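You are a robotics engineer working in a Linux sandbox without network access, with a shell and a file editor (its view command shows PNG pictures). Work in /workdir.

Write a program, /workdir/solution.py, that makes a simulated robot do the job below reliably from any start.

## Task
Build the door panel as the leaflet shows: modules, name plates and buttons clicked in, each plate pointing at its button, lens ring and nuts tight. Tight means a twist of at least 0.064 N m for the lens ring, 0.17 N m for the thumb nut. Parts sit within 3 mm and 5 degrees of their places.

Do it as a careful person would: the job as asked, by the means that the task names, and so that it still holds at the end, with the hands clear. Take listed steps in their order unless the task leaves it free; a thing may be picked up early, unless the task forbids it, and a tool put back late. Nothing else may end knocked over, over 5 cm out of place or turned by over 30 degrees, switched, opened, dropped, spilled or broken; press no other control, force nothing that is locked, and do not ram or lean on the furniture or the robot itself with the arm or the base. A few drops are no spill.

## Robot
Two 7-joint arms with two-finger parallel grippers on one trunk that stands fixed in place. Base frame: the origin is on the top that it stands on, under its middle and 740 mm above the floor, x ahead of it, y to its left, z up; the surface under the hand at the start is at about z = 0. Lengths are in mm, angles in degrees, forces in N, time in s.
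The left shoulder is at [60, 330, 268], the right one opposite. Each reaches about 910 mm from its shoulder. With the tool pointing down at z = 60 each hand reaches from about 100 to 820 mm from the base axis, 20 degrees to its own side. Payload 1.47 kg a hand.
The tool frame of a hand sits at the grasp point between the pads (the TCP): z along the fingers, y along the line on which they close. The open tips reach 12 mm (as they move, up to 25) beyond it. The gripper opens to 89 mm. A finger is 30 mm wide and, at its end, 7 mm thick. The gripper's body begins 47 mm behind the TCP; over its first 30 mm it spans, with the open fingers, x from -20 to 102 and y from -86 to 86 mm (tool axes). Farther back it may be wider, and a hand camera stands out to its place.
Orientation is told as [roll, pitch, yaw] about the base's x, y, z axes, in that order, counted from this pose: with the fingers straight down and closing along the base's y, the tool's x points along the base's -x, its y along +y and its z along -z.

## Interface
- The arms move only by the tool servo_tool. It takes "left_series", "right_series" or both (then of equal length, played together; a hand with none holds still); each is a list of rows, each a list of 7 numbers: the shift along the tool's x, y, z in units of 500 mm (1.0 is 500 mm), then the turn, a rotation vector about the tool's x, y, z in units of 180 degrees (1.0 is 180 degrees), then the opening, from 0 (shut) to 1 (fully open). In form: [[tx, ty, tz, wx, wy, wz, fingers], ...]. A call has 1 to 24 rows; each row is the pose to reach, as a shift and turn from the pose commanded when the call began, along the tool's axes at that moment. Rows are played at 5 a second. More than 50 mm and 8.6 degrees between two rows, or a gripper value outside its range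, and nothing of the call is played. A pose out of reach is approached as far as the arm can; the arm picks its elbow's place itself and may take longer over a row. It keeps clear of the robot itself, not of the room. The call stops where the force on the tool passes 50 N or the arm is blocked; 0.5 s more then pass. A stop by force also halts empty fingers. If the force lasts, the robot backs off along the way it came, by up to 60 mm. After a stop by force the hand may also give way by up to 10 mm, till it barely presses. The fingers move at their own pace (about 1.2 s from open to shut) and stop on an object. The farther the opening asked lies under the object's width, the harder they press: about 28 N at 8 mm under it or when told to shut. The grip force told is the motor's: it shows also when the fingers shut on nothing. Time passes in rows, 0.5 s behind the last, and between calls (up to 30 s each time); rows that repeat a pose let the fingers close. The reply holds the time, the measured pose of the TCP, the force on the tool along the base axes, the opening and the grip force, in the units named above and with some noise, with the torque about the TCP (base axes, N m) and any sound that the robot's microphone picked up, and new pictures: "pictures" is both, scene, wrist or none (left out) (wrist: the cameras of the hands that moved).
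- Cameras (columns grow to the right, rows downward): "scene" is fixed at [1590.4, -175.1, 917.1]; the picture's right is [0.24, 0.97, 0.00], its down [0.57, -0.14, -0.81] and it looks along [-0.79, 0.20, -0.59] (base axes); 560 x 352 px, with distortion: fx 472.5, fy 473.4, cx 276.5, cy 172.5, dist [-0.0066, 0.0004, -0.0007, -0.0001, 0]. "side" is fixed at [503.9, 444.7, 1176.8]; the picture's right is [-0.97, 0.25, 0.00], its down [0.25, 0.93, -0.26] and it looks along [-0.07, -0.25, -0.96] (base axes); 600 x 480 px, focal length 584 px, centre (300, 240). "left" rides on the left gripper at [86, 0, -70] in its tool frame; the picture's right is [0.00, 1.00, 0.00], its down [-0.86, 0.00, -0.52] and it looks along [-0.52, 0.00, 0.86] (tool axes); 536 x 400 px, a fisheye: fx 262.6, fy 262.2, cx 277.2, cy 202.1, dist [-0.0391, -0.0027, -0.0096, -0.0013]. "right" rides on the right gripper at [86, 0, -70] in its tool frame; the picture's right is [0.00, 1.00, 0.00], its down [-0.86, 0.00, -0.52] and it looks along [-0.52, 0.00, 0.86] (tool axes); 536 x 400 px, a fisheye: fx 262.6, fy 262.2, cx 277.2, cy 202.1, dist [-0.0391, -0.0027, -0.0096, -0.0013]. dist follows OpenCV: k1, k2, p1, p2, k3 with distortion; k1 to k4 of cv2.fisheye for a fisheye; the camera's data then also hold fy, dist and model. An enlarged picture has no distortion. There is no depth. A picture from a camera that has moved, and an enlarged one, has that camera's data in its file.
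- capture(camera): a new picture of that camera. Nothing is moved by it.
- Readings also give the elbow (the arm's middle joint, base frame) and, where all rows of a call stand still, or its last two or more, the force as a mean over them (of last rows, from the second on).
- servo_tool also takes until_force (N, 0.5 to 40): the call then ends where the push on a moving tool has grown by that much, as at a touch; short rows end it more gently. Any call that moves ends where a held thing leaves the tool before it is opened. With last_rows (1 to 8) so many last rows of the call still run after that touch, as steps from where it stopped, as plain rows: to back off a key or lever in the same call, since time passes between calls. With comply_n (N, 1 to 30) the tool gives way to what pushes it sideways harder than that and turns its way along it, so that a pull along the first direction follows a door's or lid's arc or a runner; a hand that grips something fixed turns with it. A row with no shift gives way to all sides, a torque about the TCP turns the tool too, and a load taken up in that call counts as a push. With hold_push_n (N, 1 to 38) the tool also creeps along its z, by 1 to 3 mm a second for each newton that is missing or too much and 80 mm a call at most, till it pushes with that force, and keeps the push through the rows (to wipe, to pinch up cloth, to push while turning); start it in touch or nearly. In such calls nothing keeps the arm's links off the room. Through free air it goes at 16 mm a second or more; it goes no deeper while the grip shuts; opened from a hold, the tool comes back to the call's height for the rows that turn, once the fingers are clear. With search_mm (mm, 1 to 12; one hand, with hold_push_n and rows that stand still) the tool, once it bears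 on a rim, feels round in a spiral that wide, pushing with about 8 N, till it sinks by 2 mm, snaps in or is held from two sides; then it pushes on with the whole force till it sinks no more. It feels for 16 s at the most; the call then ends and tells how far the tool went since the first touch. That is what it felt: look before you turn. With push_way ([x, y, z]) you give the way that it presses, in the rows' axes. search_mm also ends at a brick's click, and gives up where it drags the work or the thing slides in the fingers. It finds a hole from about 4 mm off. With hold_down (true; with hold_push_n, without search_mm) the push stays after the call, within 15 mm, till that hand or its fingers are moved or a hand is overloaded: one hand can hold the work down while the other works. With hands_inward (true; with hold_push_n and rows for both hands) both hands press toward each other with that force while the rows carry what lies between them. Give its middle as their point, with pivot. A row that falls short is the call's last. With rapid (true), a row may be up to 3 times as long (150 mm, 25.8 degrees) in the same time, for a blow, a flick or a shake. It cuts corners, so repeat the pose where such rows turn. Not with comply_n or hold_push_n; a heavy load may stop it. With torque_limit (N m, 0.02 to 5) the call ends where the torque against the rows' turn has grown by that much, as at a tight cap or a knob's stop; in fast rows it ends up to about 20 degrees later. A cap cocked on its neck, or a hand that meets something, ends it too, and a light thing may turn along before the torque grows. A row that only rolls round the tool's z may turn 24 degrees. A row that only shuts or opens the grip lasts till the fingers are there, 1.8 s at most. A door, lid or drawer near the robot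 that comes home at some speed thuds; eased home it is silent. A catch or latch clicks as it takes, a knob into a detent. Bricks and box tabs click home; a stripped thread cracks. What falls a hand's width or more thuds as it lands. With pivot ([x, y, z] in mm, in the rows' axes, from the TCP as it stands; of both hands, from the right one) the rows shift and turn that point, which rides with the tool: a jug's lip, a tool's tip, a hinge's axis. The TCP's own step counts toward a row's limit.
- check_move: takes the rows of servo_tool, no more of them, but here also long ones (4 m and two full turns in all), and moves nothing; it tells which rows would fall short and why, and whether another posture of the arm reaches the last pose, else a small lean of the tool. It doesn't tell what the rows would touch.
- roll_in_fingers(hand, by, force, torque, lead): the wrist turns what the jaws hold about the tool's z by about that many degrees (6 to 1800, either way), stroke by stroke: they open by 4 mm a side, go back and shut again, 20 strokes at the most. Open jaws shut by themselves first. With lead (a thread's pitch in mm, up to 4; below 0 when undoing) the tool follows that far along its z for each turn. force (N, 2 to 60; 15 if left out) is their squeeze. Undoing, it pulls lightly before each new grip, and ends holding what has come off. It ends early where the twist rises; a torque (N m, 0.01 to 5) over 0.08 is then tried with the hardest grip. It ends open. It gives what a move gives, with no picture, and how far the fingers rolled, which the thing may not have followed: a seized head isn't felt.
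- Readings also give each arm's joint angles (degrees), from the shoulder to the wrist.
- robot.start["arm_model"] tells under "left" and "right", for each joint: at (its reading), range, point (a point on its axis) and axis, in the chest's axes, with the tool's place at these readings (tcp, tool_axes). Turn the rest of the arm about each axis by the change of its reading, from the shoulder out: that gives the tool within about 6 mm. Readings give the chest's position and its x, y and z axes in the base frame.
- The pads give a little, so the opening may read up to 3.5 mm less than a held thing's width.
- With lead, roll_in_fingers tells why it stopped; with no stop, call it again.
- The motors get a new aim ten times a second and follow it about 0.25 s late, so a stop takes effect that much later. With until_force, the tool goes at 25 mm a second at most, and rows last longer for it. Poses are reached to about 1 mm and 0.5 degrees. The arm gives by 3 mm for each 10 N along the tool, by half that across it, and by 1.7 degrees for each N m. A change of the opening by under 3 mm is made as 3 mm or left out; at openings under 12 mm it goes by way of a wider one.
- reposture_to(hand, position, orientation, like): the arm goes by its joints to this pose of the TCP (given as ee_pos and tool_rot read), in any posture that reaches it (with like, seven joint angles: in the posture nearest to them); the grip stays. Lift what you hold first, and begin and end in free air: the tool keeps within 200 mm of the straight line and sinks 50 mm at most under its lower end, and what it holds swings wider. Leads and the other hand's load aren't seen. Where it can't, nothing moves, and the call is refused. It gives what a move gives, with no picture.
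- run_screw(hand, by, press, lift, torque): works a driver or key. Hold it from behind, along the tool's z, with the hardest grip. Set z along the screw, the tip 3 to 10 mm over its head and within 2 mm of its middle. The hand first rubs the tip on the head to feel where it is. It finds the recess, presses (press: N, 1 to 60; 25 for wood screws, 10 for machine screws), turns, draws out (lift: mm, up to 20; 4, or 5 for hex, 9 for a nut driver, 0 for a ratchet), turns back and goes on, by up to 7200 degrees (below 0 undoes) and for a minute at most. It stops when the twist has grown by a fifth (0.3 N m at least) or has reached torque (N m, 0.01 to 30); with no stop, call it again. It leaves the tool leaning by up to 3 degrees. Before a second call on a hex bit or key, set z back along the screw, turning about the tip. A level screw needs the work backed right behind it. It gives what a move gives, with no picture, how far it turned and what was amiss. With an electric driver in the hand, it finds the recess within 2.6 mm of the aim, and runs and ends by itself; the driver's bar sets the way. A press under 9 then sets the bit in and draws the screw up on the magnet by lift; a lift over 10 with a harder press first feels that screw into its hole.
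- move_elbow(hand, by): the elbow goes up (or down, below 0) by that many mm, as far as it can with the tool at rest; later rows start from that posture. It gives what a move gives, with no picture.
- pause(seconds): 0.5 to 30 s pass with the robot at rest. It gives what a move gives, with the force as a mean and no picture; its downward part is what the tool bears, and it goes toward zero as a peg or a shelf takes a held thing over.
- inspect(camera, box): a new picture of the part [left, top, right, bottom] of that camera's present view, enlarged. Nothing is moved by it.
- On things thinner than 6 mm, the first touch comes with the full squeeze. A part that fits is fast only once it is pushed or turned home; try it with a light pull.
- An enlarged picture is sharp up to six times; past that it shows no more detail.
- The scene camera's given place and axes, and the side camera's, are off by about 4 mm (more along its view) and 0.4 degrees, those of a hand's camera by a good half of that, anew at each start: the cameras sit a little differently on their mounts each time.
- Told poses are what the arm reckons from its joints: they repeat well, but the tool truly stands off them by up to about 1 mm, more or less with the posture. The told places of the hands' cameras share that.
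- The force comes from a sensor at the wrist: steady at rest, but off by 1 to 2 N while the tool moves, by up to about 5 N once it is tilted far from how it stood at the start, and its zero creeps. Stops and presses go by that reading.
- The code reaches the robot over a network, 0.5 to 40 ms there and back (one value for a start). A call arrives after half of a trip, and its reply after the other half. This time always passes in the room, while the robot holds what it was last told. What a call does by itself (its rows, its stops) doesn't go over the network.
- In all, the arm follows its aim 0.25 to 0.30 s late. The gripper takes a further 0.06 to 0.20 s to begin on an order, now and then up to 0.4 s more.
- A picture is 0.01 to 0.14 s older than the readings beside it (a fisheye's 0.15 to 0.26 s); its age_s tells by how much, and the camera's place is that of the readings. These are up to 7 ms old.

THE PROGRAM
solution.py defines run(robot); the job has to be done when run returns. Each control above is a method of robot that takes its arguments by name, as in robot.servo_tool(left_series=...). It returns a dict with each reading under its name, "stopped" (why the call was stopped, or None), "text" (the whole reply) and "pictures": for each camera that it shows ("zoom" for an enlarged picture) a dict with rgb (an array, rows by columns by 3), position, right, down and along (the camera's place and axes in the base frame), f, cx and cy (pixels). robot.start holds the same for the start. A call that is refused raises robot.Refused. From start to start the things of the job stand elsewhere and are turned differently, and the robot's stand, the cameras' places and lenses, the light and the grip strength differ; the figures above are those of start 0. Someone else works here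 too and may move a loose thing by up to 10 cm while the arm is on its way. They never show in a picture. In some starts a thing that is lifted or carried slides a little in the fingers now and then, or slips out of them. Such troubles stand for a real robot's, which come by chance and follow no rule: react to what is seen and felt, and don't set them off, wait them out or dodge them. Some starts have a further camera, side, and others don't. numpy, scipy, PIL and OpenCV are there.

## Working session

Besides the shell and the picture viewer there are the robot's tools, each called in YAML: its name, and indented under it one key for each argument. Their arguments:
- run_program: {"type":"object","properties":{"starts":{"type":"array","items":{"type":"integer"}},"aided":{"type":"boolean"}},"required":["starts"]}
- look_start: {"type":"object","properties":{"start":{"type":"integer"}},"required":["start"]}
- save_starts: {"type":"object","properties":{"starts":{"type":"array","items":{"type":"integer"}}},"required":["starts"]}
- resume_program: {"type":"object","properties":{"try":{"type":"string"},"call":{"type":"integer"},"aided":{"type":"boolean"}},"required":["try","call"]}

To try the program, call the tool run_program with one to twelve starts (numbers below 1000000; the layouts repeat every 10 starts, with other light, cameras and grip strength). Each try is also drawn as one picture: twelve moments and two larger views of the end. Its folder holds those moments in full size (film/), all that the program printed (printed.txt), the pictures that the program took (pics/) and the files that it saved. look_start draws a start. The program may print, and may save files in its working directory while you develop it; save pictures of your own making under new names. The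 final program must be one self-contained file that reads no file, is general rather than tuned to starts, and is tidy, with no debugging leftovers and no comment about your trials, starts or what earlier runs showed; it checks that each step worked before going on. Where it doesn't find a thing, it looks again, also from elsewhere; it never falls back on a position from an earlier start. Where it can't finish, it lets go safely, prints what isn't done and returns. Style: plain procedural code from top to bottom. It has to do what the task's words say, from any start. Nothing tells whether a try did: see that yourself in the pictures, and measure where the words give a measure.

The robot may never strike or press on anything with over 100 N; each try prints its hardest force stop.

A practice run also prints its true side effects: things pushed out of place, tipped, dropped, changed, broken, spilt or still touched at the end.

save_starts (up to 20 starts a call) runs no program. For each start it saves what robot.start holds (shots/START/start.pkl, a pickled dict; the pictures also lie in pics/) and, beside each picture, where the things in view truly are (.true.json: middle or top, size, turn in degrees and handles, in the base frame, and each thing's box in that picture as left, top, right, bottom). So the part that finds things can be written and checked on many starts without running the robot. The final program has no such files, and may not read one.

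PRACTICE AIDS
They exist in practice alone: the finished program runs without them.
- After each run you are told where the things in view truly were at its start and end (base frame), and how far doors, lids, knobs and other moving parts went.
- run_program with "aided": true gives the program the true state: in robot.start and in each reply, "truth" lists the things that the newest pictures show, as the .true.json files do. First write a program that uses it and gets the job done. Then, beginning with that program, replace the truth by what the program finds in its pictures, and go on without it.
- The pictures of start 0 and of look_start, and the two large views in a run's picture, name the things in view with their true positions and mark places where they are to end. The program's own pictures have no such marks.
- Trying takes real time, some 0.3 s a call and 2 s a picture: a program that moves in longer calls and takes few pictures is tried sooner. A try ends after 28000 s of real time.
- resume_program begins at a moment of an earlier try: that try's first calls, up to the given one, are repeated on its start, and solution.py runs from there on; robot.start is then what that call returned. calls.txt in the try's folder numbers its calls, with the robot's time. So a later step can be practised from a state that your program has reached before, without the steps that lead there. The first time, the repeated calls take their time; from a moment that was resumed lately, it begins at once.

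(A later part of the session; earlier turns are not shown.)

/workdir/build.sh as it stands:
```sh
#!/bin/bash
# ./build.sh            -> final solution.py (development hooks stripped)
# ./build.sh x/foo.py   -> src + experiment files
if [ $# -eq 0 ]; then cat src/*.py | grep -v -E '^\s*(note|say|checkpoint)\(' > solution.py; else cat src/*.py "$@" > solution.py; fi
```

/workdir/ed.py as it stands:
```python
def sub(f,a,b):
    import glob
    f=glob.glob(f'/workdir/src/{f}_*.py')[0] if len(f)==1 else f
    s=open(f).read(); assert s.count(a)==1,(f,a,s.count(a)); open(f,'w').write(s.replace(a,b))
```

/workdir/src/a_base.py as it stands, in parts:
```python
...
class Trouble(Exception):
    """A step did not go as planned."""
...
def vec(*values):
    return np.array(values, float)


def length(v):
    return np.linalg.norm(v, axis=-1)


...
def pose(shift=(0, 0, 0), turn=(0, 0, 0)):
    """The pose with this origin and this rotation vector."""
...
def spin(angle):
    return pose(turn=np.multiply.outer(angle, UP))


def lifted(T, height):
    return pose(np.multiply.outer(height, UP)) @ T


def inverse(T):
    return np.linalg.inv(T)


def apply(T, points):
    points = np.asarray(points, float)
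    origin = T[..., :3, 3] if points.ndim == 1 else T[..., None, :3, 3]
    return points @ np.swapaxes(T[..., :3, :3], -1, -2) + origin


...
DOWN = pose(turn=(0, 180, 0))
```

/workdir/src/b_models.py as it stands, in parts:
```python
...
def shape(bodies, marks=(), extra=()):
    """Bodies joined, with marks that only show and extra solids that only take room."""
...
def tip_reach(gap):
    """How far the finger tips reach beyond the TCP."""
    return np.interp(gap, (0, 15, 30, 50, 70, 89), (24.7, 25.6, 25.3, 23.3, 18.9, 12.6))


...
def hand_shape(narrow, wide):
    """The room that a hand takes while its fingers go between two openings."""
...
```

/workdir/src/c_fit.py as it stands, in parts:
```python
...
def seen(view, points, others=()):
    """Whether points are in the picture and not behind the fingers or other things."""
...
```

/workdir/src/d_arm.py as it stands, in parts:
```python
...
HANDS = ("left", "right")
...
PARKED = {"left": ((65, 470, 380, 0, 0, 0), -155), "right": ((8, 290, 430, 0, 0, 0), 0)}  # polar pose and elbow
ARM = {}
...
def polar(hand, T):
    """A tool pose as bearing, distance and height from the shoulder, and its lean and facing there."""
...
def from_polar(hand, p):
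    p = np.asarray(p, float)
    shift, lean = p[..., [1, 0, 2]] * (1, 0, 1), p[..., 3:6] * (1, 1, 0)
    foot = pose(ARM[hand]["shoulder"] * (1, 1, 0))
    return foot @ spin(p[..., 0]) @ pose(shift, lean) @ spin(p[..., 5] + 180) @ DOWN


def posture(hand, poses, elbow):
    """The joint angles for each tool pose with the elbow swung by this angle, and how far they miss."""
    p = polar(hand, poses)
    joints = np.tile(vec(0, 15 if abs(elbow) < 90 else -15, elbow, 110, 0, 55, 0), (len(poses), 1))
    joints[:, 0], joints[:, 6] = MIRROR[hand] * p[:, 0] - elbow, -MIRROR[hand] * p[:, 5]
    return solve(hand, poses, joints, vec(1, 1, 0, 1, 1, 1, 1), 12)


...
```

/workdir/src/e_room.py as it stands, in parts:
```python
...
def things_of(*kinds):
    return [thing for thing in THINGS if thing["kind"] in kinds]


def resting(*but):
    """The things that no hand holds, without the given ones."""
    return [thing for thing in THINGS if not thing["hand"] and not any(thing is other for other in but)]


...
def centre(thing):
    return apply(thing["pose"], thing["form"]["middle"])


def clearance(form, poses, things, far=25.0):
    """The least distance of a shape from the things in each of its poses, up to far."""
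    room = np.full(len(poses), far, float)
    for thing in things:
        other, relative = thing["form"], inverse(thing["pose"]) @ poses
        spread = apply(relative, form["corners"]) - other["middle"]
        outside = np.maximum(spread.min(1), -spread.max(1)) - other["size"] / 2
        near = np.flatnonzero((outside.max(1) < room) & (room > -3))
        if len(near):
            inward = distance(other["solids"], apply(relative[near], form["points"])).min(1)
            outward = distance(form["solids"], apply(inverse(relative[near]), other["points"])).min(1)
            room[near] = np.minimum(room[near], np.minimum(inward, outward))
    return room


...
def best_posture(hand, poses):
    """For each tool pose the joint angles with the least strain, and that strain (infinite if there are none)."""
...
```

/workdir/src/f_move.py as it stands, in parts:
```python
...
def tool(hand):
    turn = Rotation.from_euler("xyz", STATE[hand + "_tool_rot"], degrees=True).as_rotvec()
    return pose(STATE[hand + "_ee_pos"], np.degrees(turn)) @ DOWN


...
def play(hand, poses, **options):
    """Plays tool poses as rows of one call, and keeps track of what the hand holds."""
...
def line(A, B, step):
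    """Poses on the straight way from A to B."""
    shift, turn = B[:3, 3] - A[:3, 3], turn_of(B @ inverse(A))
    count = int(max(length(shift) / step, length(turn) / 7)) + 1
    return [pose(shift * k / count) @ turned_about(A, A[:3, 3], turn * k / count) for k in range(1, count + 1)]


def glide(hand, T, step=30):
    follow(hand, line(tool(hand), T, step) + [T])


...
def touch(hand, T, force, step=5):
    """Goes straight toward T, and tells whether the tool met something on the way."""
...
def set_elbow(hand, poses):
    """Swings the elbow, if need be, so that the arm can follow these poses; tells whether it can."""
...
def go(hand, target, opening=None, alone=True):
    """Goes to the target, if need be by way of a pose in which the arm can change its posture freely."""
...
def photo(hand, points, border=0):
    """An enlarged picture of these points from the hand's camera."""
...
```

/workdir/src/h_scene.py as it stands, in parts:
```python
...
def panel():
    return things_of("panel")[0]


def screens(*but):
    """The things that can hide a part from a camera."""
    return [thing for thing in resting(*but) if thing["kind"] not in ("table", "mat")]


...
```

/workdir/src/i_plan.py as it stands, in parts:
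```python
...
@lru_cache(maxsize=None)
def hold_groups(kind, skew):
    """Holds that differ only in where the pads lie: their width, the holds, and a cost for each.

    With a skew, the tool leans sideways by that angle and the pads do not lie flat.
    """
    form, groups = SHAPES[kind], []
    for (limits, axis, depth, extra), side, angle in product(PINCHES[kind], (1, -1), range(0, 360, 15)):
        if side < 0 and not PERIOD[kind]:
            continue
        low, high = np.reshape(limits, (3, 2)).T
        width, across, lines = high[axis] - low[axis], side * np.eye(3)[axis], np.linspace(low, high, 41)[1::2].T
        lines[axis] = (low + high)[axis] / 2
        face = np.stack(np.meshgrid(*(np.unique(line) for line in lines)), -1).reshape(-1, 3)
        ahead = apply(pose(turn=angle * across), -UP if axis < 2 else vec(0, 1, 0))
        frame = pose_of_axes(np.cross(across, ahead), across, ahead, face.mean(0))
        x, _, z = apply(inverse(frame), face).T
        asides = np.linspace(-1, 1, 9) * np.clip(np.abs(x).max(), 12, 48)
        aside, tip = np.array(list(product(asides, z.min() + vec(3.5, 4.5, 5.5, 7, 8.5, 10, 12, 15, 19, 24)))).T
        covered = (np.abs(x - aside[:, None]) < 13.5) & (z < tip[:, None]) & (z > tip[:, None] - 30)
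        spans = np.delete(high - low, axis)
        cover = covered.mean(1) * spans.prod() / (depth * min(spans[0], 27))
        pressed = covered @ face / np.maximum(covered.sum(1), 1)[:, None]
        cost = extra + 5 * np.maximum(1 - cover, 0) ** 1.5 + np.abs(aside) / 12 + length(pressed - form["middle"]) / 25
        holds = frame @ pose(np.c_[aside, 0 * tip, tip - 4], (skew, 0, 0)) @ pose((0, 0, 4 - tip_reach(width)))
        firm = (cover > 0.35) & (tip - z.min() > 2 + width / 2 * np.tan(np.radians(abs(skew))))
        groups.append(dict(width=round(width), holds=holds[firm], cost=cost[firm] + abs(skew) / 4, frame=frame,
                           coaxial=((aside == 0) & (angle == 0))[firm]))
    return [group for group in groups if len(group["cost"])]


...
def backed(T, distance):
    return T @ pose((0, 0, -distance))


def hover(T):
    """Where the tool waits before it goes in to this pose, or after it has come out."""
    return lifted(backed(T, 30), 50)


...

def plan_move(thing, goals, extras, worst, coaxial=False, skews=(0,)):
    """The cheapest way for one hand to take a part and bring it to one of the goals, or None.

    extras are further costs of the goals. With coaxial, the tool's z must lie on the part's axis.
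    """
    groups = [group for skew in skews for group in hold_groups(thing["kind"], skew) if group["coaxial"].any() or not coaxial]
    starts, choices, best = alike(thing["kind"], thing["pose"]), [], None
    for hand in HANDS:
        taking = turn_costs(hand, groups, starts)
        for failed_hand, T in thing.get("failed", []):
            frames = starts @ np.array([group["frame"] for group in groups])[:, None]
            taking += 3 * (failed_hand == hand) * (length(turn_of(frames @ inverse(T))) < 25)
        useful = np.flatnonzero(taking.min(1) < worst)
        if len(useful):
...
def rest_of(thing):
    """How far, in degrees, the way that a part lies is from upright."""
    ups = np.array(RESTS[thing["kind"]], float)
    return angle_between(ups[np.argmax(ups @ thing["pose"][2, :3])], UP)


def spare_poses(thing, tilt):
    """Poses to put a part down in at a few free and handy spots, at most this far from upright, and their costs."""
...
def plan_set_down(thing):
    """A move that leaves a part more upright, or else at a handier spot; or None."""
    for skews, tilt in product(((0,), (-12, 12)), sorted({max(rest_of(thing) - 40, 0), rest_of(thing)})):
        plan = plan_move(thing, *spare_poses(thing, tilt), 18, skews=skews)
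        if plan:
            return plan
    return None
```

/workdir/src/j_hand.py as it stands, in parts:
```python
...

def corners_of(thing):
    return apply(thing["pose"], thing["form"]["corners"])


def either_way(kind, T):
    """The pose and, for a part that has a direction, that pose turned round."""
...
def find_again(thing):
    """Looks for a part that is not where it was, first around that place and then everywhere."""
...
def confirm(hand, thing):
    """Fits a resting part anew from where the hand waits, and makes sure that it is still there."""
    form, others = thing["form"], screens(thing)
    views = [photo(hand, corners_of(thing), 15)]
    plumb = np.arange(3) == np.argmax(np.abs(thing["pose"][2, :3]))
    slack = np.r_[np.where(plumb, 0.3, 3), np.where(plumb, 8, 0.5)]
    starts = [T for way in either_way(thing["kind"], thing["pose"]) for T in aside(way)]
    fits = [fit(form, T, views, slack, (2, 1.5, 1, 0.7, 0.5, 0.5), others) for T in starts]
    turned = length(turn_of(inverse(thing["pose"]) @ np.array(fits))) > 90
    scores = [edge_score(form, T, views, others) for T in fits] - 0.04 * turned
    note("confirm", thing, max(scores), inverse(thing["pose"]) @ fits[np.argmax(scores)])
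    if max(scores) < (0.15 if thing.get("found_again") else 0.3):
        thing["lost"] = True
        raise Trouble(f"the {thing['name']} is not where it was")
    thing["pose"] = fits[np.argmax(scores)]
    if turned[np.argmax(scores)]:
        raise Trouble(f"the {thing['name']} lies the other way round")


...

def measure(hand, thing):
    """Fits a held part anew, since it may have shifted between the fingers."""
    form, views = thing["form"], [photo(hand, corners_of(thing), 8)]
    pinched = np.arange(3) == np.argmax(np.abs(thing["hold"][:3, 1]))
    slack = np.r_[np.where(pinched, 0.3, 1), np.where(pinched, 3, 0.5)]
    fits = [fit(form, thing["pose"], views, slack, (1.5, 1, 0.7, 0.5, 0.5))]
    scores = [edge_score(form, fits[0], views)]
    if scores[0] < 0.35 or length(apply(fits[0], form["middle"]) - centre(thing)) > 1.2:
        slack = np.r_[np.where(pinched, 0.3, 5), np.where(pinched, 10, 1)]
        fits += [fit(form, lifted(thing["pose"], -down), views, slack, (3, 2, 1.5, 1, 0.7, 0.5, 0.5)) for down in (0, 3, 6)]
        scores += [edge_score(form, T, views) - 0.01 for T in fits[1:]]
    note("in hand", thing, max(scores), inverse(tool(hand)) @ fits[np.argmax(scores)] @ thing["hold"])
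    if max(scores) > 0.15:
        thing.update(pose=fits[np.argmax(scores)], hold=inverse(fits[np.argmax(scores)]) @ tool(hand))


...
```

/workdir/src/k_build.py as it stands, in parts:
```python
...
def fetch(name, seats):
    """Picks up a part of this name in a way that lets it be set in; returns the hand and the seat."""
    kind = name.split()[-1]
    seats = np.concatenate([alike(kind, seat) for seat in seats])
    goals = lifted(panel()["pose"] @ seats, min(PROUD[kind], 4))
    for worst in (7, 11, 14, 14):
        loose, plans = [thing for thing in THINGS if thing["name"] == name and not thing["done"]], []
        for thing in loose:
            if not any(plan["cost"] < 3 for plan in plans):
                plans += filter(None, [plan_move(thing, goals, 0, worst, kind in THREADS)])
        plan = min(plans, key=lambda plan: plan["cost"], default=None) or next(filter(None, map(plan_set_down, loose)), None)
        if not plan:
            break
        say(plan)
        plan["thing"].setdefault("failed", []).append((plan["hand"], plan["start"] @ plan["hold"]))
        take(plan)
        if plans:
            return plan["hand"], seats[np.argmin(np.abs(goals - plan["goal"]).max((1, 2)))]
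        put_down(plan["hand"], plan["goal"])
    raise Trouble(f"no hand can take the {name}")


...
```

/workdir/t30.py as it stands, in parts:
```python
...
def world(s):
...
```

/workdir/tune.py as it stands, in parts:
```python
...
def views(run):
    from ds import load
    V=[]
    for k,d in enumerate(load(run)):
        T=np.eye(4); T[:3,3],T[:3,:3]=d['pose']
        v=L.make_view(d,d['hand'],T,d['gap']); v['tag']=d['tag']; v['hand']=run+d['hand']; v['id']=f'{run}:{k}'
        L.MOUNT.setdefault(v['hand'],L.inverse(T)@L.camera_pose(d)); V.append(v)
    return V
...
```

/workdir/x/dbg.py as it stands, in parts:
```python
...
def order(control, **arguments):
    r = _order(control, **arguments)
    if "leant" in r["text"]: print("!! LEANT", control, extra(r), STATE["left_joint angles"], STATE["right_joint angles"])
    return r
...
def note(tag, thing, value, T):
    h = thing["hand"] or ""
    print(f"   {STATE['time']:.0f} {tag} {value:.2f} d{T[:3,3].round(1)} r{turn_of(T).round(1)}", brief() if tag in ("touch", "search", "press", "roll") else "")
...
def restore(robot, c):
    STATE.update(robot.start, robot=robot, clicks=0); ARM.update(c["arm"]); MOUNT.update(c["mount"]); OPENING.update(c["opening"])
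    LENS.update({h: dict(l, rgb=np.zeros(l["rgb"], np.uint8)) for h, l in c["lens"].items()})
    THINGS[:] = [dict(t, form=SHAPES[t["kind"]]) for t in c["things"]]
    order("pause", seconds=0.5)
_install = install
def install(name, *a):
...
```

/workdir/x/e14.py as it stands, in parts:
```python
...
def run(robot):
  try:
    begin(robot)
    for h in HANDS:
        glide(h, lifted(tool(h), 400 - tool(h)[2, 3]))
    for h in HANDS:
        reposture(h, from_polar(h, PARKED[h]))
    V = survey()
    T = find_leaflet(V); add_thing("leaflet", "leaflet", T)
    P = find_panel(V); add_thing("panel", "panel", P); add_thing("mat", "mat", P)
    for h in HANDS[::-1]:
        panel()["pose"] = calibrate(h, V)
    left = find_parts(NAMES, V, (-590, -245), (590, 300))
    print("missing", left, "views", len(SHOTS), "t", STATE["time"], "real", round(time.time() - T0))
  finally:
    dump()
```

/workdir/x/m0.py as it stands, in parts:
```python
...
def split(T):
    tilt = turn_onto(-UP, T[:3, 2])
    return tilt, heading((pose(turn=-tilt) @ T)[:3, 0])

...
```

View /workdir/v/a.png

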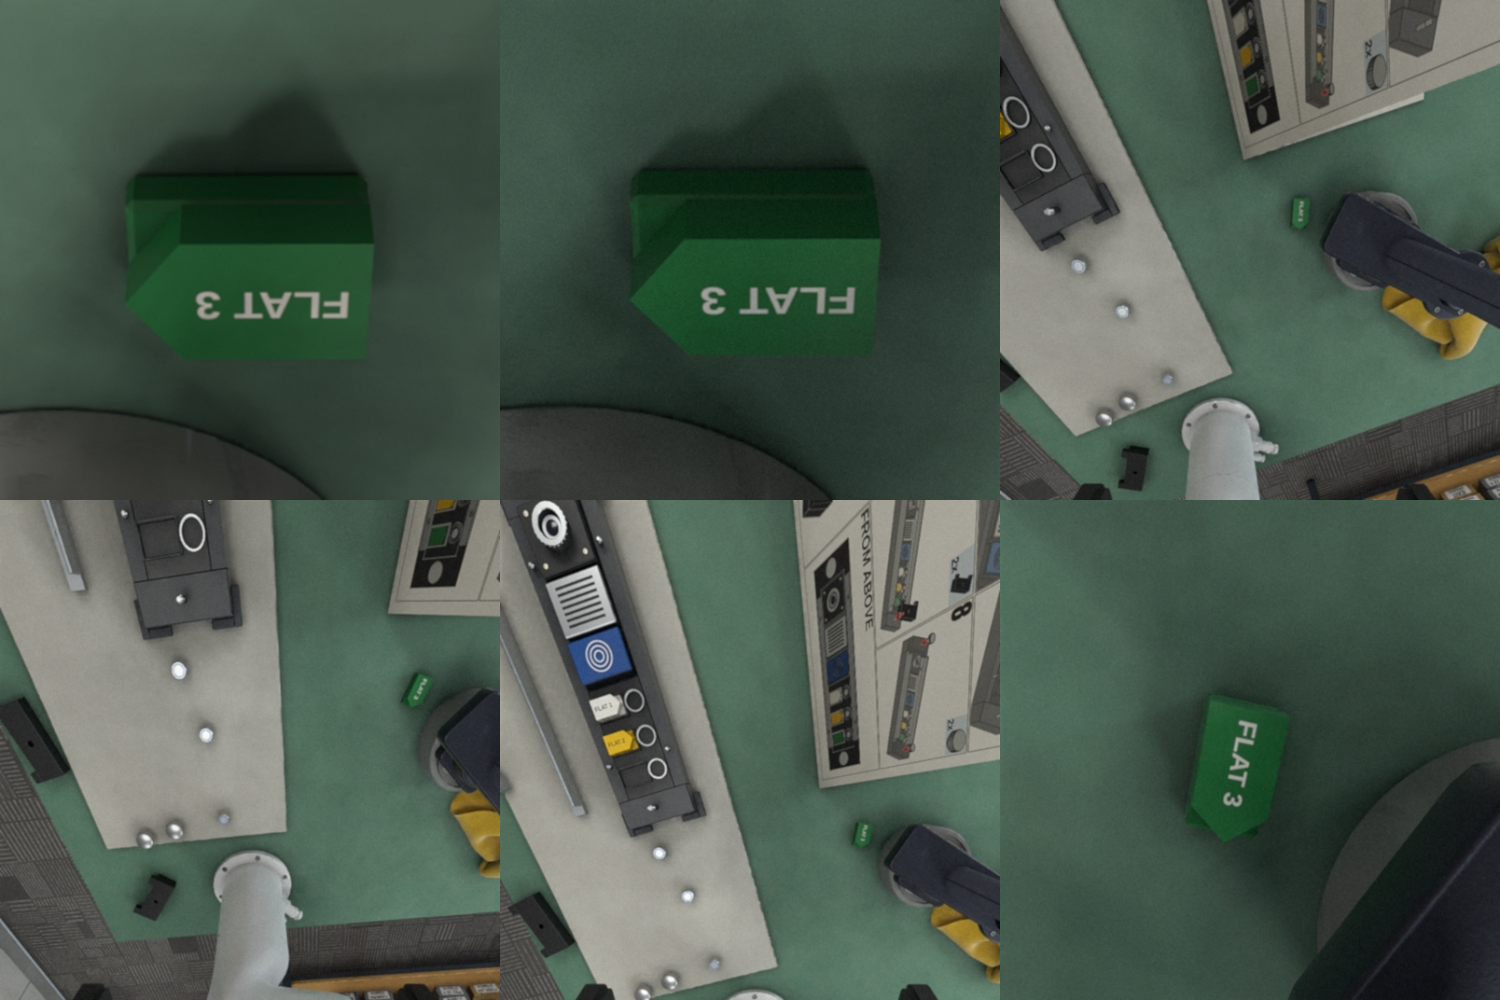

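```bash
cd /workdir && cat > t42.py <<'E'
from t30 import *
from itertools import product
L,g=world(0); t=[t for t in L.THINGS if t['name']=='green plate'][0]
obs=L.things_of('table','trunk','leaflet'); c=L.centre(t); res=[]
for yaw,a,b in product(range(-60,120,10),(-12,-6,0,6,12),(-30,-15,0,15,30)):
    R=L.pose(c)@L.spin(yaw)@L.pose(turn=(0,b,0))@L.pose(turn=(a,0,0))@L.DOWN
    y=L.apply(L.inverse(R),L.corners_of(t))[:,1]; w=round(np.ptp(y))
    for aside in(-8,0,8):
        T=R@L.pose((aside,(y.max()+y.min())/2,-L.tip_reach(w))); form=L.hand_shape(w,w+8)
        T=L.lifted(T,2.5-L.apply(T,form['corners'])[:,2].min())
        r=[min(L.clearance(form,L.backed(T,d)[None],[o],30)[0] for d in(0,15,30)) for o in obs[1:]]
        res.append((round(min(r),1),yaw-23,a,b,aside,w,np.round(r,1).tolist()))
for r in sorted(res,reverse=True)[:15]: print(r)
print()
for r in sorted([r for r in res if r[2]==0],reverse=True)[:15]: print(r)
E
python3 t42.py
```

```text
(np.float64(10.3), 27, -12, 30, -8, 37, [10.8, 10.3])
(np.float64(9.1), 37, -6, 30, -8, 36, [9.1, 12.4])
(np.float64(8.3), 37, -12, 30, -8, 36, [8.3, 20.6])
(np.float64(6.7), 47, 0, 30, -8, 34, [6.7, 16.5])
(np.float64(5.7), 37, 0, 30, -8, 35, [10.4, 5.7])
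(np.float64(5.5), 47, 6, 30, -8, 34, [5.5, 9.6])
(np.float64(5.3), 37, 0, 30, 0, 35, [5.5, 5.3])
(np.float64(5.1), 27, -12, 30, 0, 37, [5.1, 8.7])
(np.float64(5.0), -23, -12, 0, -8, 37, [5.0, 14.8])
(np.float64(4.6), 47, -6, 30, -8, 34, [4.6, 24.2])
(np.float64(4.5), -23, -6, 0, -8, 36, [4.5, 6.6])
(np.float64(4.1), 27, -6, 30, 0, 36, [6.4, 4.1])
(np.float64(4.1), 17, -12, 30, 0, 37, [8.0, 4.1])
(np.float64(4.0), 27, -6, 30, -8, 36, [12.0, 4.0])
(np.float64(4.0), 17, -12, 30, -8, 37, [14.3, 4.0])

(np.float64(6.7), 47, 0, 30, -8, 34, [6.7, 16.5])
(np.float64(5.7), 37, 0, 30, -8, 35, [10.4, 5.7])
(np.float64(5.3), 37, 0, 30, 0, 35, [5.5, 5.3])
(np.float64(0.7), 47, 0, 30, 0, 34, [0.7, 11.9])
(np.float64(-0.3), 37, 0, 30, 8, 35, [-0.3, 2.3])
(np.float64(-0.6), 57, 0, 30, -8, 31, [-0.6, 23.2])
(np.float64(-0.6), 27, 0, 30, -8, 35, [13.5, -0.6])
(np.float64(-0.7), -23, 0, 0, -8, 35, [3.3, -0.7])
(np.float64(-1.1), -33, 0, 0, -8, 35, [-1.1, 1.9])
(np.float64(-1.2), -13, 0, 0, -8, 33, [0.9, -1.2])
(np.float64(-1.8), 27, 0, 30, 8, 35, [2.1, -1.8])
(np.float64(-1.8), 27, 0, 30, 0, 35, [7.8, -1.8])
(np.float64(-2.9), 27, 0, 15, -8, 35, [0.3, -2.9])
(np.float64(-3.0), -23, 0, 0, 0, 35, [-3.0, 3.8])
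(np.float64(-3.8), -3, 0, 0, -8, 31, [-3.8, -1.3])
```

```bash
cd /workdir && python3 - <<'E'
from ed import sub
sub('i','''def hold_groups(kind, skew):
    """Holds that differ only in where the pads lie: their width, the holds, and a cost for each.

    With a skew, the tool leans sideways by that angle and the pads do not lie flat.
    """''','''def hold_groups(kind):
    """Holds that differ only in where the pads lie: their width, the holds, and a cost for each."""''')
sub('i','''        holds = frame @ pose(np.c_[aside, 0 * tip, tip - 4], (skew, 0, 0)) @ pose((0, 0, 4 - tip_reach(width)))
        firm = (cover > 0.35) & (tip - z.min() > 2 + width / 2 * np.tan(np.radians(abs(skew))))
        groups.append(dict(width=round(width), holds=holds[firm], cost=cost[firm] + abs(skew) / 4, frame=frame,''','''        holds, firm = frame @ pose(np.c_[aside, 0 * tip, tip - tip_reach(width)]), cover > 0.35
        groups.append(dict(width=round(width), holds=holds[firm], cost=cost[firm], frame=frame,''')
sub('i','''coaxial=False, skews=(0,)):''','''coaxial=False):''')
sub('i','''[group for skew in skews for group in hold_groups(thing["kind"], skew) if''','''[group for group in hold_groups(thing["kind"]) if''')
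sub('i','''    for skews, tilt in product(((0,), (-12, 12)), sorted({max(rest_of(thing) - 40, 0), rest_of(thing)})):
        plan = plan_move(thing, *spare_poses(thing, tilt), 18, skews=skews)''','''    for tilt in sorted({max(rest_of(thing) - 40, 0), rest_of(thing)}):
        plan = plan_move(thing, *spare_poses(thing, tilt), 18)''')
open('src/i_plan.py','a').write('''

def plan_push(thing):
    """The hand and the two tool poses between which its shut fingers push a hemmed-in part free; or None."""
    fingers, form, middle, corners = hand_shape(0, 0), thing["form"], centre(thing), corners_of(thing)
    way, lean, turn, behind = np.array(list(product(range(0, 360, 30), (0, 15, 30), range(0, 360, 90), (13, 24))), float).T
    ahead = spin(way)[:, :3, 0]
    behind += np.max(ahead @ (middle - corners).T, 1)
    starts = spin(way) @ pose(turn=np.outer(lean, (0, 1, 0))) @ spin(turn) @ backed(DOWN, tip_reach(0))
    height = corners[:, 2].min() + 3 - apply(starts, fingers["corners"])[..., 2].min(1)
    starts = pose(middle * (1, 1, 0) - behind[:, None] * ahead) @ lifted(starts, height)
    ends, pushed, mat = pose(70 * ahead) @ starts, pose(55 * ahead) @ thing["pose"], things_of("mat")
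    room = np.min([clearance(fingers, T, screens(thing)) for T in (backed(starts, 30), starts, (starts + ends) / 2, ends)], 0)
    free = ((np.min([room, clearance(fingers, starts, [thing, *mat]), clearance(fingers, ends, mat)], 0) > 2)
            & (clearance(form, lifted(pushed, 2), resting(thing)) > 0))
    cost = (lean / 20 + length(pushed[:, :3, 3] - centre(panel())) / 40 - np.minimum(room, 12) / 3
            - clearance(form, pushed, screens(thing), 70) / 8)
    costs = [np.where(free, cost + sum(best_posture(hand, T)[1] for T in (starts, ends)), np.inf) for hand in HANDS]
    side, k = np.unravel_index(np.argmin(costs), np.shape(costs))
    return (HANDS[side], starts[k], ends[k]) if costs[side][k] < np.inf else None
''')
sub('j','''def corners_of(thing):
    return apply(thing["pose"], thing["form"]["corners"])


''','')
sub('e','''def clearance(form''','''def corners_of(thing):
    return apply(thing["pose"], thing["form"]["corners"])


def clearance(form''')
sub('j','''def measure(hand, thing):''','''def push_free(thing):
    """Pushes a part to where it can be taken."""
    plan = plan_push(thing)
    if not plan:
        raise Trouble(f"no hand can take the {thing['name']}")
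    hand, start, end = plan
    go(hand, hover(start), 0)
    if not set_elbow(hand, [start, end]):
        raise Trouble(f"the {hand} arm has no room to push the {thing['name']}")
    thing["lost"] = True
    glide(hand, backed(start, 30))
    if not touch(hand, start, 5, 4):
        touch(hand, end, 8, 4)
    glide(hand, hover(tool(hand)), 15)
    find_again(thing)


def measure(hand, thing):''')
sub('j','''    views = [photo(hand, corners_of(thing), 15)]
''','''    views = [photo(hand, corners_of(thing), 15)]
    if seen(views[0], apply(thing["pose"], form["points"]), others).mean() < 0.4:
        return
''')
sub('k','''        if not plan:
            break
''','''        if not plan:
            push_free(loose[0])
            continue
''')
E
./build.sh x/dbg.py; cat > t42.py <<'E'
from t30 import *
L,g=world(0); t=[t for t in L.THINGS if t['name']=='green plate'][0]
t0=time.time(); h,A,B=L.plan_push(t); print(h,L.polar(h,A).round(),A[:3,3].round(),(B-A)[:3,3].round(),time.time()-t0)
print({o['name']:round(float(min(L.clearance(L.hand_shape(0,0),T[None],[o],40)[0] for T in(A,B,L.backed(A,30)))),1) for o in L.things_of('table','trunk','leaflet','plate')})
t['pose']=L.pose((B-A)[:3,3]*55/70)@t['pose']
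p=L.plan_move(t,L.panel()['pose']@L.pose([(106,-10.9,31)]),0,14); print(p and p['cost'])
E
python3 t42.py
```

```text
Traceback (most recent call last):
  File "/workdir/t42.py", line 3, in <module>
    t0=time.time(); h,A,B=L.plan_push(t); print(h,L.polar(h,A).round(),A[:3,3].round(),(B-A)[:3,3].round(),time.time()-t0)
                    ^^^^^
TypeError: cannot unpack non-iterable NoneType object
```

```bash
cd /workdir && cat > t45.py <<'E'
from t30 import *
L,g=world(0); thing=[t for t in L.THINGS if t['name']=='green plate'][0]; g['thing']=thing
import inspect,re
src=open('src/i_plan.py').read(); src=src[src.index('def plan_push'):]; body='\n'.join(l[4:] for l in src.split('\n')[2:] if not l.startswith('    return'))
exec(body,g)
exec('''
print((room>2).sum(),(clearance(fingers,starts,[thing])>2).sum(),(clearance(form, lifted(pushed, 2), resting(thing)) > 0).sum(),free.sum(),room.max())
for k in np.argsort(-room)[:12]: print(way[k],lean[k],turn[k],behind[k].round(),room[k].round(1),clearance(fingers,starts[k:k+1],[thing]).round(1),[[round(clearance(fingers,T[k:k+1],[o])[0]) for T in (backed(starts, 30), starts, (starts + ends) / 2, ends)] for o in things_of("trunk","leaflet")],[c[k] for c in costs])
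''',g)
E
python3 t45.py
```

```text
0 150 144 0 1.999999999999993
90.0 30.0 90.0 30.0 2.0 [-2.4] [[4, 2, 2, 10], [20, 19, 25, 25]] [np.float64(inf), np.float64(inf)]
90.0 15.0 90.0 30.0 2.0 [-3.4] [[6, 2, 2, 2], [3, 7, 24, 25]] [np.float64(inf), np.float64(inf)]
90.0 30.0 90.0 41.0 1.2 [2.] [[2, 1, 2, 4], [14, 10, 25, 25]] [np.float64(inf), np.float64(inf)]
30.0 30.0 0.0 24.0 0.1 [-4.2] [[11, 0, 25, 25], [2, 1, 0, 7]] [np.float64(inf), np.float64(inf)]
30.0 30.0 180.0 24.0 -0.0 [-4.2] [[11, 1, 25, 25], [2, 1, 0, 7]] [np.float64(inf), np.float64(inf)]
90.0 15.0 90.0 41.0 -1.7 [6.] [[4, 2, 2, 2], [4, -2, 18, 25]] [np.float64(inf), np.float64(inf)]
90.0 15.0 270.0 30.0 -3.0 [-3.4] [[6, -3, -3, -3], [7, 10, 25, 25]] [np.float64(inf), np.float64(inf)]
90.0 15.0 270.0 41.0 -3.0 [6.] [[3, -3, -3, -3], [4, 3, 22, 25]] [np.float64(inf), np.float64(inf)]
270.0 0.0 90.0 30.0 -3.0 [2.] [[10, -3, -3, -3], [25, 25, 0, -15]] [np.float64(inf), np.float64(inf)]
270.0 0.0 90.0 41.0 -3.0 [10.3] [[10, -3, -3, -3], [25, 25, 9, -15]] [np.float64(inf), np.float64(inf)]
270.0 15.0 90.0 41.0 -3.6 [7.1] [[0, -3, -3, -3], [-4, 2, -15, -15]] [np.float64(inf), np.float64(inf)]
60.0 30.0 90.0 29.0 -3.7 [-3.3] [[9, -4, 6, 25], [21, 1, 25, 25]] [np.float64(inf), np.float64(inf)]
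```

```bash
cd /workdir && python3 - <<'E'
from ed import sub
sub('i','''    way, lean, turn, behind = np.array(list(product(range(0, 360, 30), (0, 15, 30), range(0, 360, 90), (13, 24))), float).T
    ahead = spin(way)[:, :3, 0]
    behind += np.max(ahead @ (middle - corners).T, 1)
    starts = spin(way) @ pose(turn=np.outer(lean, (0, 1, 0))) @ spin(turn) @ backed(DOWN, tip_reach(0))
''','''    way, roll, pitch, turn = np.array(list(product(range(0, 360, 15), (-12, 0, 12), (0, 12, 24), range(0, 360, 90))), float).T
    ahead, lean = spin(way)[:, :3, 0], np.c_[roll, pitch, 0 * way]
    behind = np.max(ahead @ (middle - corners).T, 1) + np.where(turn % 180, 13, 22) + pitch / 4
    starts = spin(way) @ pose(turn=lean) @ spin(turn) @ backed(DOWN, tip_reach(0))
''')
sub('i','''    cost = (lean / 20 +''','''    cost = (length(lean) / 20 +''')
sub('i','''    costs = [np.where(free, cost + sum(best_posture(hand, T)[1] for T in (starts, ends)), np.inf) for hand in HANDS]
    side, k = np.unravel_index(np.argmin(costs), np.shape(costs))
    return (HANDS[side], starts[k], ends[k]) if costs[side][k] < np.inf else None
''','''    plans = [(cost[k] + best_posture(hand, np.array([starts[k], ends[k]]))[1].sum(), hand, k)
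             for k in np.argsort(np.where(free, cost, np.inf))[:min(free.sum(), 30)] for hand in HANDS]
    least, hand, k = min(plans, default=(np.inf, None, None))
    return (hand, starts[k], ends[k]) if least < np.inf else None
''')
E
./build.sh x/dbg.py; python3 t42.py
```

```text
Traceback (most recent call last):
  File "/workdir/t42.py", line 3, in <module>
    t0=time.time(); h,A,B=L.plan_push(t); print(h,L.polar(h,A).round(),A[:3,3].round(),(B-A)[:3,3].round(),time.time()-t0)
                    ^^^^^
TypeError: cannot unpack non-iterable NoneType object
```

```bash
cd /workdir && cat > t45.py <<'E'
from t30 import *
L,g=world(0); thing=[t for t in L.THINGS if t['name']=='green plate'][0]; g['thing']=thing
src=open('src/i_plan.py').read(); src=src[src.index('def plan_push'):]; body='\n'.join(l[4:] for l in src.split('\n')[2:] if not l.startswith('    return'))
exec(body,g)
exec('''
print((room>2).sum(),(clearance(fingers,starts,[thing])>2).sum(),(clearance(form, lifted(pushed, 2), resting(thing)) > 0).sum(),free.sum(),room.max())
for k in np.argsort(-room)[:16]: print(way[k],lean[k],turn[k],behind[k].round(),room[k].round(1),clearance(fingers,starts[k:k+1],[thing]).round(1),[[round(clearance(fingers,T[k:k+1],[o])[0]) for T in (backed(starts, 30), starts, (starts + ends) / 2, ends)] for o in things_of("trunk","leaflet")],free[k],[best_posture(h,np.array([starts[k],ends[k]]))[1].round(1) for h in HANDS])
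''',g)
E
python3 t45.py
```

```text
0 550 432 0 1.9999999999999858
90.0 [ 0. 24.  0.] 90.0 36.0 2.0 [-0.9] [[3, 2, 2, 2], [11, 13, 25, 25]] False [array([inf, inf]), array([inf,  0.])]
105.0 [12. 24.  0.] 270.0 35.0 1.5 [0.8] [[12, 2, 6, 9], [4, 2, 24, 25]] False [array([inf, inf]), array([inf, 0.1])]
90.0 [ 0. 12.  0.] 90.0 33.0 1.2 [-1.] [[7, 2, 2, 2], [4, 1, 19, 25]] False [array([inf, 3.7]), array([inf, 1.6])]
120.0 [12. 24.  0.] 90.0 35.0 -0.3 [0.1] [[9, 1, 3, 5], [10, 0, 25, 25]] False [array([inf, inf]), array([inf, 0.8])]
90.0 [12. 24.  0.] 270.0 36.0 -0.9 [0.6] [[19, 3, 12, 16], [-1, 0, 18, 25]] False [array([inf, inf]), array([1.6, 0. ])]
90.0 [12. 24.  0.] 90.0 36.0 -1.7 [0.6] [[22, 15, 17, 20], [-1, -2, 15, 25]] False [array([2.8, 2.1]), array([1.6, 0. ])]
120.0 [12. 24.  0.] 270.0 35.0 -2.3 [0.1] [[5, -2, -1, 1], [10, -1, 25, 25]] False [array([inf, 4.4]), array([inf, 1.1])]
105.0 [12. 24.  0.] 90.0 35.0 -2.6 [0.8] [[17, 9, 11, 13], [4, -3, 22, 25]] False [array([inf, 2.7]), array([inf,  0.])]
270.0 [ 0. 12.  0.] 90.0 33.0 -3.0 [2.4] [[4, -3, -3, -3], [0, 1, -15, -15]] False [array([inf, inf]), array([inf, inf])]
90.0 [ 0. 12.  0.] 270.0 33.0 -3.0 [-1.] [[7, -3, -3, -3], [4, 4, 23, 25]] False [array([inf, 3.8]), array([inf, 1.6])]
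270.0 [0. 0. 0.] 90.0 30.0 -3.0 [2.] [[10, -3, -3, -3], [25, 25, 0, -15]] False [array([inf, inf]), array([inf, inf])]
75.0 [12. 24.  0.] 270.0 36.0 -3.4 [0.4] [[16, 5, 13, 22], [-2, -3, 15, 25]] False [array([inf, inf]), array([inf,  0.])]
105.0 [ 0. 24.  0.] 90.0 35.0 -4.4 [-0.9] [[-1, -4, -4, -2], [8, 7, 25, 25]] False [array([inf, inf]), array([inf, 1.2])]
75.0 [12. 24.  0.] 90.0 36.0 -4.5 [0.4] [[16, 9, 17, 25], [-3, -4, 11, 25]] False [array([inf, 1.3]), array([inf,  0.])]
135.0 [12. 12.  0.] 90.0 33.0 -4.7 [-0.4] [[10, -4, -5, -4], [-3, -6, 25, 25]] False [array([inf, inf]), array([1.1, inf])]
105.0 [ 0. 12.  0.] 90.0 32.0 -4.7 [-1.] [[6, -4, -4, -4], [-5, 0, 20, 25]] False [array([inf, inf]), array([inf, inf])]
```

```bash
cd /workdir && cat > t45.py <<'E'
from t30 import *
from itertools import product
L,g=world(0); t=[t for t in L.THINGS if t['name']=='green plate'][0]
P=np.array(list(product(range(0,360,30),(0,12,24),range(0,360,20))),float)
top=L.centre(t)+(0,0,7.5)
T=L.pose(top)@L.spin(P[:,0])@L.pose(turn=np.outer(P[:,1],(0,1,0)))@L.spin(P[:,2]-P[:,0])@L.backed(L.DOWN,L.tip_reach(0))
R=np.array([np.min([L.clearance(L.hand_shape(0,0),L.backed(T,d),[o],40) for d in(0,30)],0) for o in L.things_of('trunk','leaflet')])
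for lean in(0,12,24):
  r=np.where(P[:,1]==lean,R.min(0),-99)
  for k in np.argsort(-r)[:5]: print(P[k],R[:,k].round(1),[L.best_posture(h,T[k:k+1])[1].round(1) for h in L.HANDS])
E
python3 t45.py
```

```text
[ 30.   0. 180.] [2.  2.3] [array([inf]), array([inf])]
[270.   0. 180.] [2.  2.3] [array([inf]), array([inf])]
[150.   0. 180.] [2.  2.3] [array([inf]), array([inf])]
[300.   0. 180.] [2.  2.3] [array([inf]), array([inf])]
[ 60.   0. 180.] [2.  2.3] [array([inf]), array([inf])]
[ 60.  12. 180.] [9.6 6.4] [array([2.9]), array([1.7])]
[ 60.  12. 200.] [4.7 5.6] [array([2.9]), array([1.7])]
[60. 12.  0.] [4.6 9.7] [array([3.4]), array([1.7])]
[ 30.  12. 340.] [4.5 4.5] [array([2.6]), array([0.6])]
[ 60.  12. 160.] [ 3.  11.9] [array([2.9]), array([1.7])]
[60. 24.  0.] [12.5 15.6] [array([inf]), array([0.4])]
[60. 24. 20.] [11.9 12.7] [array([3.6]), array([1.1])]
[ 60.  24. 180.] [17.5 11.9] [array([1.8]), array([0.4])]
[ 60.  24. 200.] [16.7 11.5] [array([1.8]), array([0.4])]
[ 60.  24. 220.] [11.3 17.8] [array([1.8]), array([0.4])]
```

```bash
cd /workdir && python3 - <<'E'
from ed import sub
s=open('src/i_plan.py').read(); s=s[:s.index('def plan_push')]+'''def plan_drag(thing):
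    """The hand and the tool poses between which its shut fingers, set on a part, drag it into the open; or None."""
    fingers, form, top = hand_shape(0, 0), thing["form"], vec(*centre(thing)[:2], corners_of(thing)[:, 2].max())
    way, lean, turn = np.array(list(product(range(0, 360, 30), (12, 24, 36), range(0, 360, 30))), float).T
    starts = spin(way) @ pose(turn=np.outer(lean, (0, 1, 0))) @ spin(turn) @ DOWN
    tips = apply(starts, fingers["corners"])
    lowest = tips[..., 2:] < tips[..., 2:].min(1, keepdims=True) + 1
    starts, shifts = pose(top - np.sum(tips * lowest, 1) / lowest.sum(1)) @ starts, pose(60 * spin(way)[:, :3, 0])
    ends, dragged = shifts @ starts, shifts @ thing["pose"]
    room = np.min([clearance(fingers, T, resting(thing), 12) for T in (backed(starts, 30), starts, (starts + ends) / 2, ends)], 0)
    cost = (lean / 20 + (turn % 90 > 0) + length(dragged[:, :3, 3] - centre(panel())) / 40 - room / 3
            - clearance(form, dragged, screens(thing), 70) / 8)
    free = np.flatnonzero((room > 2) & (clearance(form, lifted(dragged, 2), resting(thing)) > 0))
    plans = [(cost[k] + best_posture(hand, np.array([starts[k], ends[k]]))[1].max(), hand, k)
             for k in sorted(free, key=cost.__getitem__)[:40] for hand in HANDS]
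    least, hand, k = min(plans, default=(np.inf, None, None))
    return (hand, starts[k], ends[k]) if least < np.inf else None
'''
open('src/i_plan.py','w').write(s)
s=open('src/j_hand.py').read(); a=s.index('def push_free'); b=s.index('def measure(')
s=s[:a]+'''def drag_free(thing):
    """Drags a part that no hand can take to where one can."""
    plan = plan_drag(thing)
    if not plan:
        raise Trouble(f"no hand can take the {thing['name']}")
    hand, start, end = plan
    go(hand, hover(start), 0)
    if not set_elbow(hand, [start, end]):
        raise Trouble(f"the {hand} arm has no room to drag the {thing['name']}")
    thing["lost"] = True
    glide(hand, backed(start, 30))
    glide(hand, lifted(start, 5), 10)
    if touch(hand, lifted(start, -4), 3, 1):
        note("touch", thing, 0, inverse(start) @ tool(hand))
        play(hand, line(tool(hand), end - start + tool(hand), 4), hold_push_n=6, push_way=(-tool(hand)[2, :3]).tolist())
        note("touch", thing, 0, inverse(end) @ tool(hand))
    glide(hand, lifted(tool(hand), 5), 10)
    glide(hand, hover(tool(hand)), 15)
    find_again(thing)


'''+s[b:]
open('src/j_hand.py','w').write(s)
sub('k','push_free','drag_free')
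E
./build.sh x/dbg.py; sed -i 's/plan_push/plan_drag/; s/\*55\/70//' t42.py; python3 t42.py; cat res.py; ./res.py runs/026_start60
```

```text
right [  85.  345.   39.   15.   33. -115.] [89. 14. 39.] [30. 52.  0.] 2.07774019241333
{'table': 15.0, 'trunk': 11.4, 'leaflet': 28.7, 'white plate': 26.8, 'yellow plate': 40.0, 'green plate': 0.0}
4.129238278006809
#!/usr/bin/env python3
# ./res.py RUN_DIR            lists checkpoints;   ./res.py RUN_DIR K [x/exp.py]   builds solution.py that resumes there
import sys,pickle,base64,os,zlib
d=sys.argv[1]; C=pickle.load(open(d+'/checks.pkl','rb')); calls=[l.split() for l in open(d+'/calls.txt') if l.split()[0].isdigit()]
num=lambda c:max([int(l[0]) for l in calls if float(l[1])<=c['time']+.01] or [0])
if len(sys.argv)<3:
    print(' | '.join(f"{k} {c['tag']} call {num(c)}" for k,c in enumerate(C))); sys.exit()
c=C[int(sys.argv[2])]
open('x/res.py','w').write(f"""
import base64, zlib
CHECK = pickle.loads(zlib.decompress(base64.b64decode({base64.b64encode(zlib.compress(pickle.dumps(c)))!r})))
def begin(robot): restore(robot, CHECK)
def look_around(): return []
""")
os.system('./build.sh x/dbg.py x/res.py '+' '.join(sys.argv[3:])+' x/full.py'); print(c['tag'],'call',num(c))
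0 camera call 194 | 1 speaker call 221 | 2 reader call 245 | 3 ring call 269 | 4 white plate call 287 | 5 yellow plate call 315 | 6 green plate call 343 | 7 green plate call 349 | 8 green plate call 358 | 9 green plate call 377 | 10 green plate call 403 | 11 green plate call 412
```

```bash
cd /workdir && python3 - <<'E'
from ed import sub
sub('x/dbg.py','''    order("pause", seconds=0.5)
_install''','''    for h in HANDS:
        home = from_polar(h, PARKED[h][0]); ARM[h].update(home=home, parked=posture(h, home[None], PARKED[h][1])[0])
    order("pause", seconds=0.5)
_install''')
E
./res.py runs/026_start60 6
```

```text
green plate call 343
```

resume_program:
  try: "runs/026_start60"
  call: 343

```text
start 60: the program ran to its end; ended at 810 s after 151 calls; force stops 1, the hardest at 53 N; side effects: panel button2 is still touched; picture: runs/027_start60/film.png
truly, at the start (base frame, mm): side rail middle [494.0, 70.0, 23.0], turned 135.0 degrees; end block middle [174.0, 449.0, 10.0], turned -173.0 degrees; side rail middle [603.0, 110.0, 20.0], turned 147.0 degrees; end block middle [403.0, 329.0, 10.0], turned -125.0 degrees; camera module middle [550.0, -263.0, 24.0], turned -177.0 degrees; speaker module middle [724.0, -294.0, 19.0], turned 144.0 degrees; reader module middle [625.0, -130.0, 23.0], turned 138.0 degrees; lens ring middle [718.0, -204.0, 14.0], turned 111.0 degrees; white name plate middle [146.0, 178.0, 16.0], turned 90.0 degrees; call button middle [300.0, 153.0, 16.0], turned 153.0 degrees; yellow name plate middle [237.0, 131.0, 16.0], turned 135.0 degrees; call button middle [244.0, 186.0, 16.0], turned 96.0 degrees; green name plate middle [85.0, 6.0, 8.0], turned 23.0 degrees; call button middle [167.0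, 259.0, 16.0], turned -46.0 degrees; thumb nut middle [211.0, 317.0, 16.0], turned -88.0 degrees; thumb nut middle [236.0, 356.0, 16.0], turned 149.0 degrees
truly, at the end (base frame, mm): side rail middle [495.0, 70.0, 23.0], turned 135.0 degrees; end block middle [174.0, 449.0, 10.0], turned -173.0 degrees; side rail middle [603.0, 111.0, 20.0], turned 147.0 degrees; end block middle [403.0, 329.0, 10.0], turned -125.0 degrees; camera module middle [496.0, -72.0, 38.0], turned 135.0 degrees; speaker module middle [459.0, -35.0, 35.0], turned 135.0 degrees; reader module middle [428.0, -3.0, 35.0], turned 135.0 degrees; lens ring middle [496.0, -72.0, 56.0], turned 94.0 degrees; white name plate middle [405.0, 34.0, 46.0], turned 135.0 degrees; call button middle [361.0, 39.0, 46.0], turned 79.0 degrees; yellow name plate middle [381.0, 58.0, 46.0], turned 135.0 degrees; call button middle [385.0, 15.0, 46.0], turned 154.0 degrees; green name plate middle [357.0, 82.0, 46.0], turned 135.0 degrees; call button middle [359.0, -288.0, 404.0], turned 6.0 degrees; thumb nut middle [211.0, 317.0, 16.0], turned -88.0 degrees; thumb nut middle [236.0, 357.0, 16.0], turned 149.0 degrees
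                                                                                                                                                                                                                                                                                                                                                                                                                                                                                                                                                                                                                                                                                                                                                                                                                                                                                                                                                                                                                                                                                                                                                                                                                                                                                                                                                                                                                                                                                                                                                                                                                                                                                                                                                                                                                                                                                                                                                                                                                                                                                                                                                                                                                                                                                                                                                                                                                                                                                                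                                                                         
end 810.3 real 895 done 9
```

```bash
cd /workdir && ./lg.py runs/027_start60 | cut -c1-260 | head -80
```

```text
   reposture off left [-63. -1. -2.] [ 90. 1. -155.] [-63. -1. -2.] False
green plate t=599 right c4.1 w30 A[ 81 395 33 0 0 -58] B[ 55 509 72 0 0 80]
   reposture off left [-105. -1. 40.] [ 90. 1. -155.] [-105. -1. 39.] False
   reposture off left [-105. -1. 39.] [ 90. 1. -155.] [-104. -0. 39.] False
   reposture off left [-104. -0. 39.] [ 90. 1. -155.] [-104. -0. 39.] False
button t=657 right c0.8 w16 A[ 71 548 41 0 0 -96] B[ 47 471 72 0 0 -12]
   reposture off left [-104. -0. 39.] [ 90. 1. -155.] [-104. -1. 38.] False
   reposture off left [-104. -1. 38.] [ 90. 1. -155.] [-103. -1. 38.] False +S
   reposture off left [-103. -1. 38.] [ 90. 1. -155.] [-103. -1. 37.] False
button t=718 right c2.1 w16 A[ 64 540 43 -14 5 72] B[ 51 477 74 -1 15 4]
   reposture off left [-103. -1. 37.] [ 90. 1. -155.] [-102. -1. 37.] False
   reposture off left [-102. -1. 37.] [ 90. 1. -155.] [-102. -1. 37.] False +S
   reposture off left [-102. -1. 37.] [ 90. 1. -155.] [-102. -1. 36.] False
button t=782 right c2.0 w16 A[ 80 601 44 12 -9 -125] B[ 55 477 76 10 11 -40]
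   reposture off left [-102. -1. 36.] [ 90. 1. -155.] [-101. -1. 36.] False
   reposture REFUSED left [-101. -1. 36.] [ 90. 1. -155.] False 380.0
button: reposture_to was refused: it found no way there; nothing moved
   reposture REFUSED left [-101. -1. 36.] [ 90. 1. -155.] False 380.0
Not done: reposture_to was refused: it found no way there; nothing moved
   reposture REFUSED left [-101. -1. 36.] [ 90. 1. -155.] False 380.0
end 810.3 real 895 done 9
```

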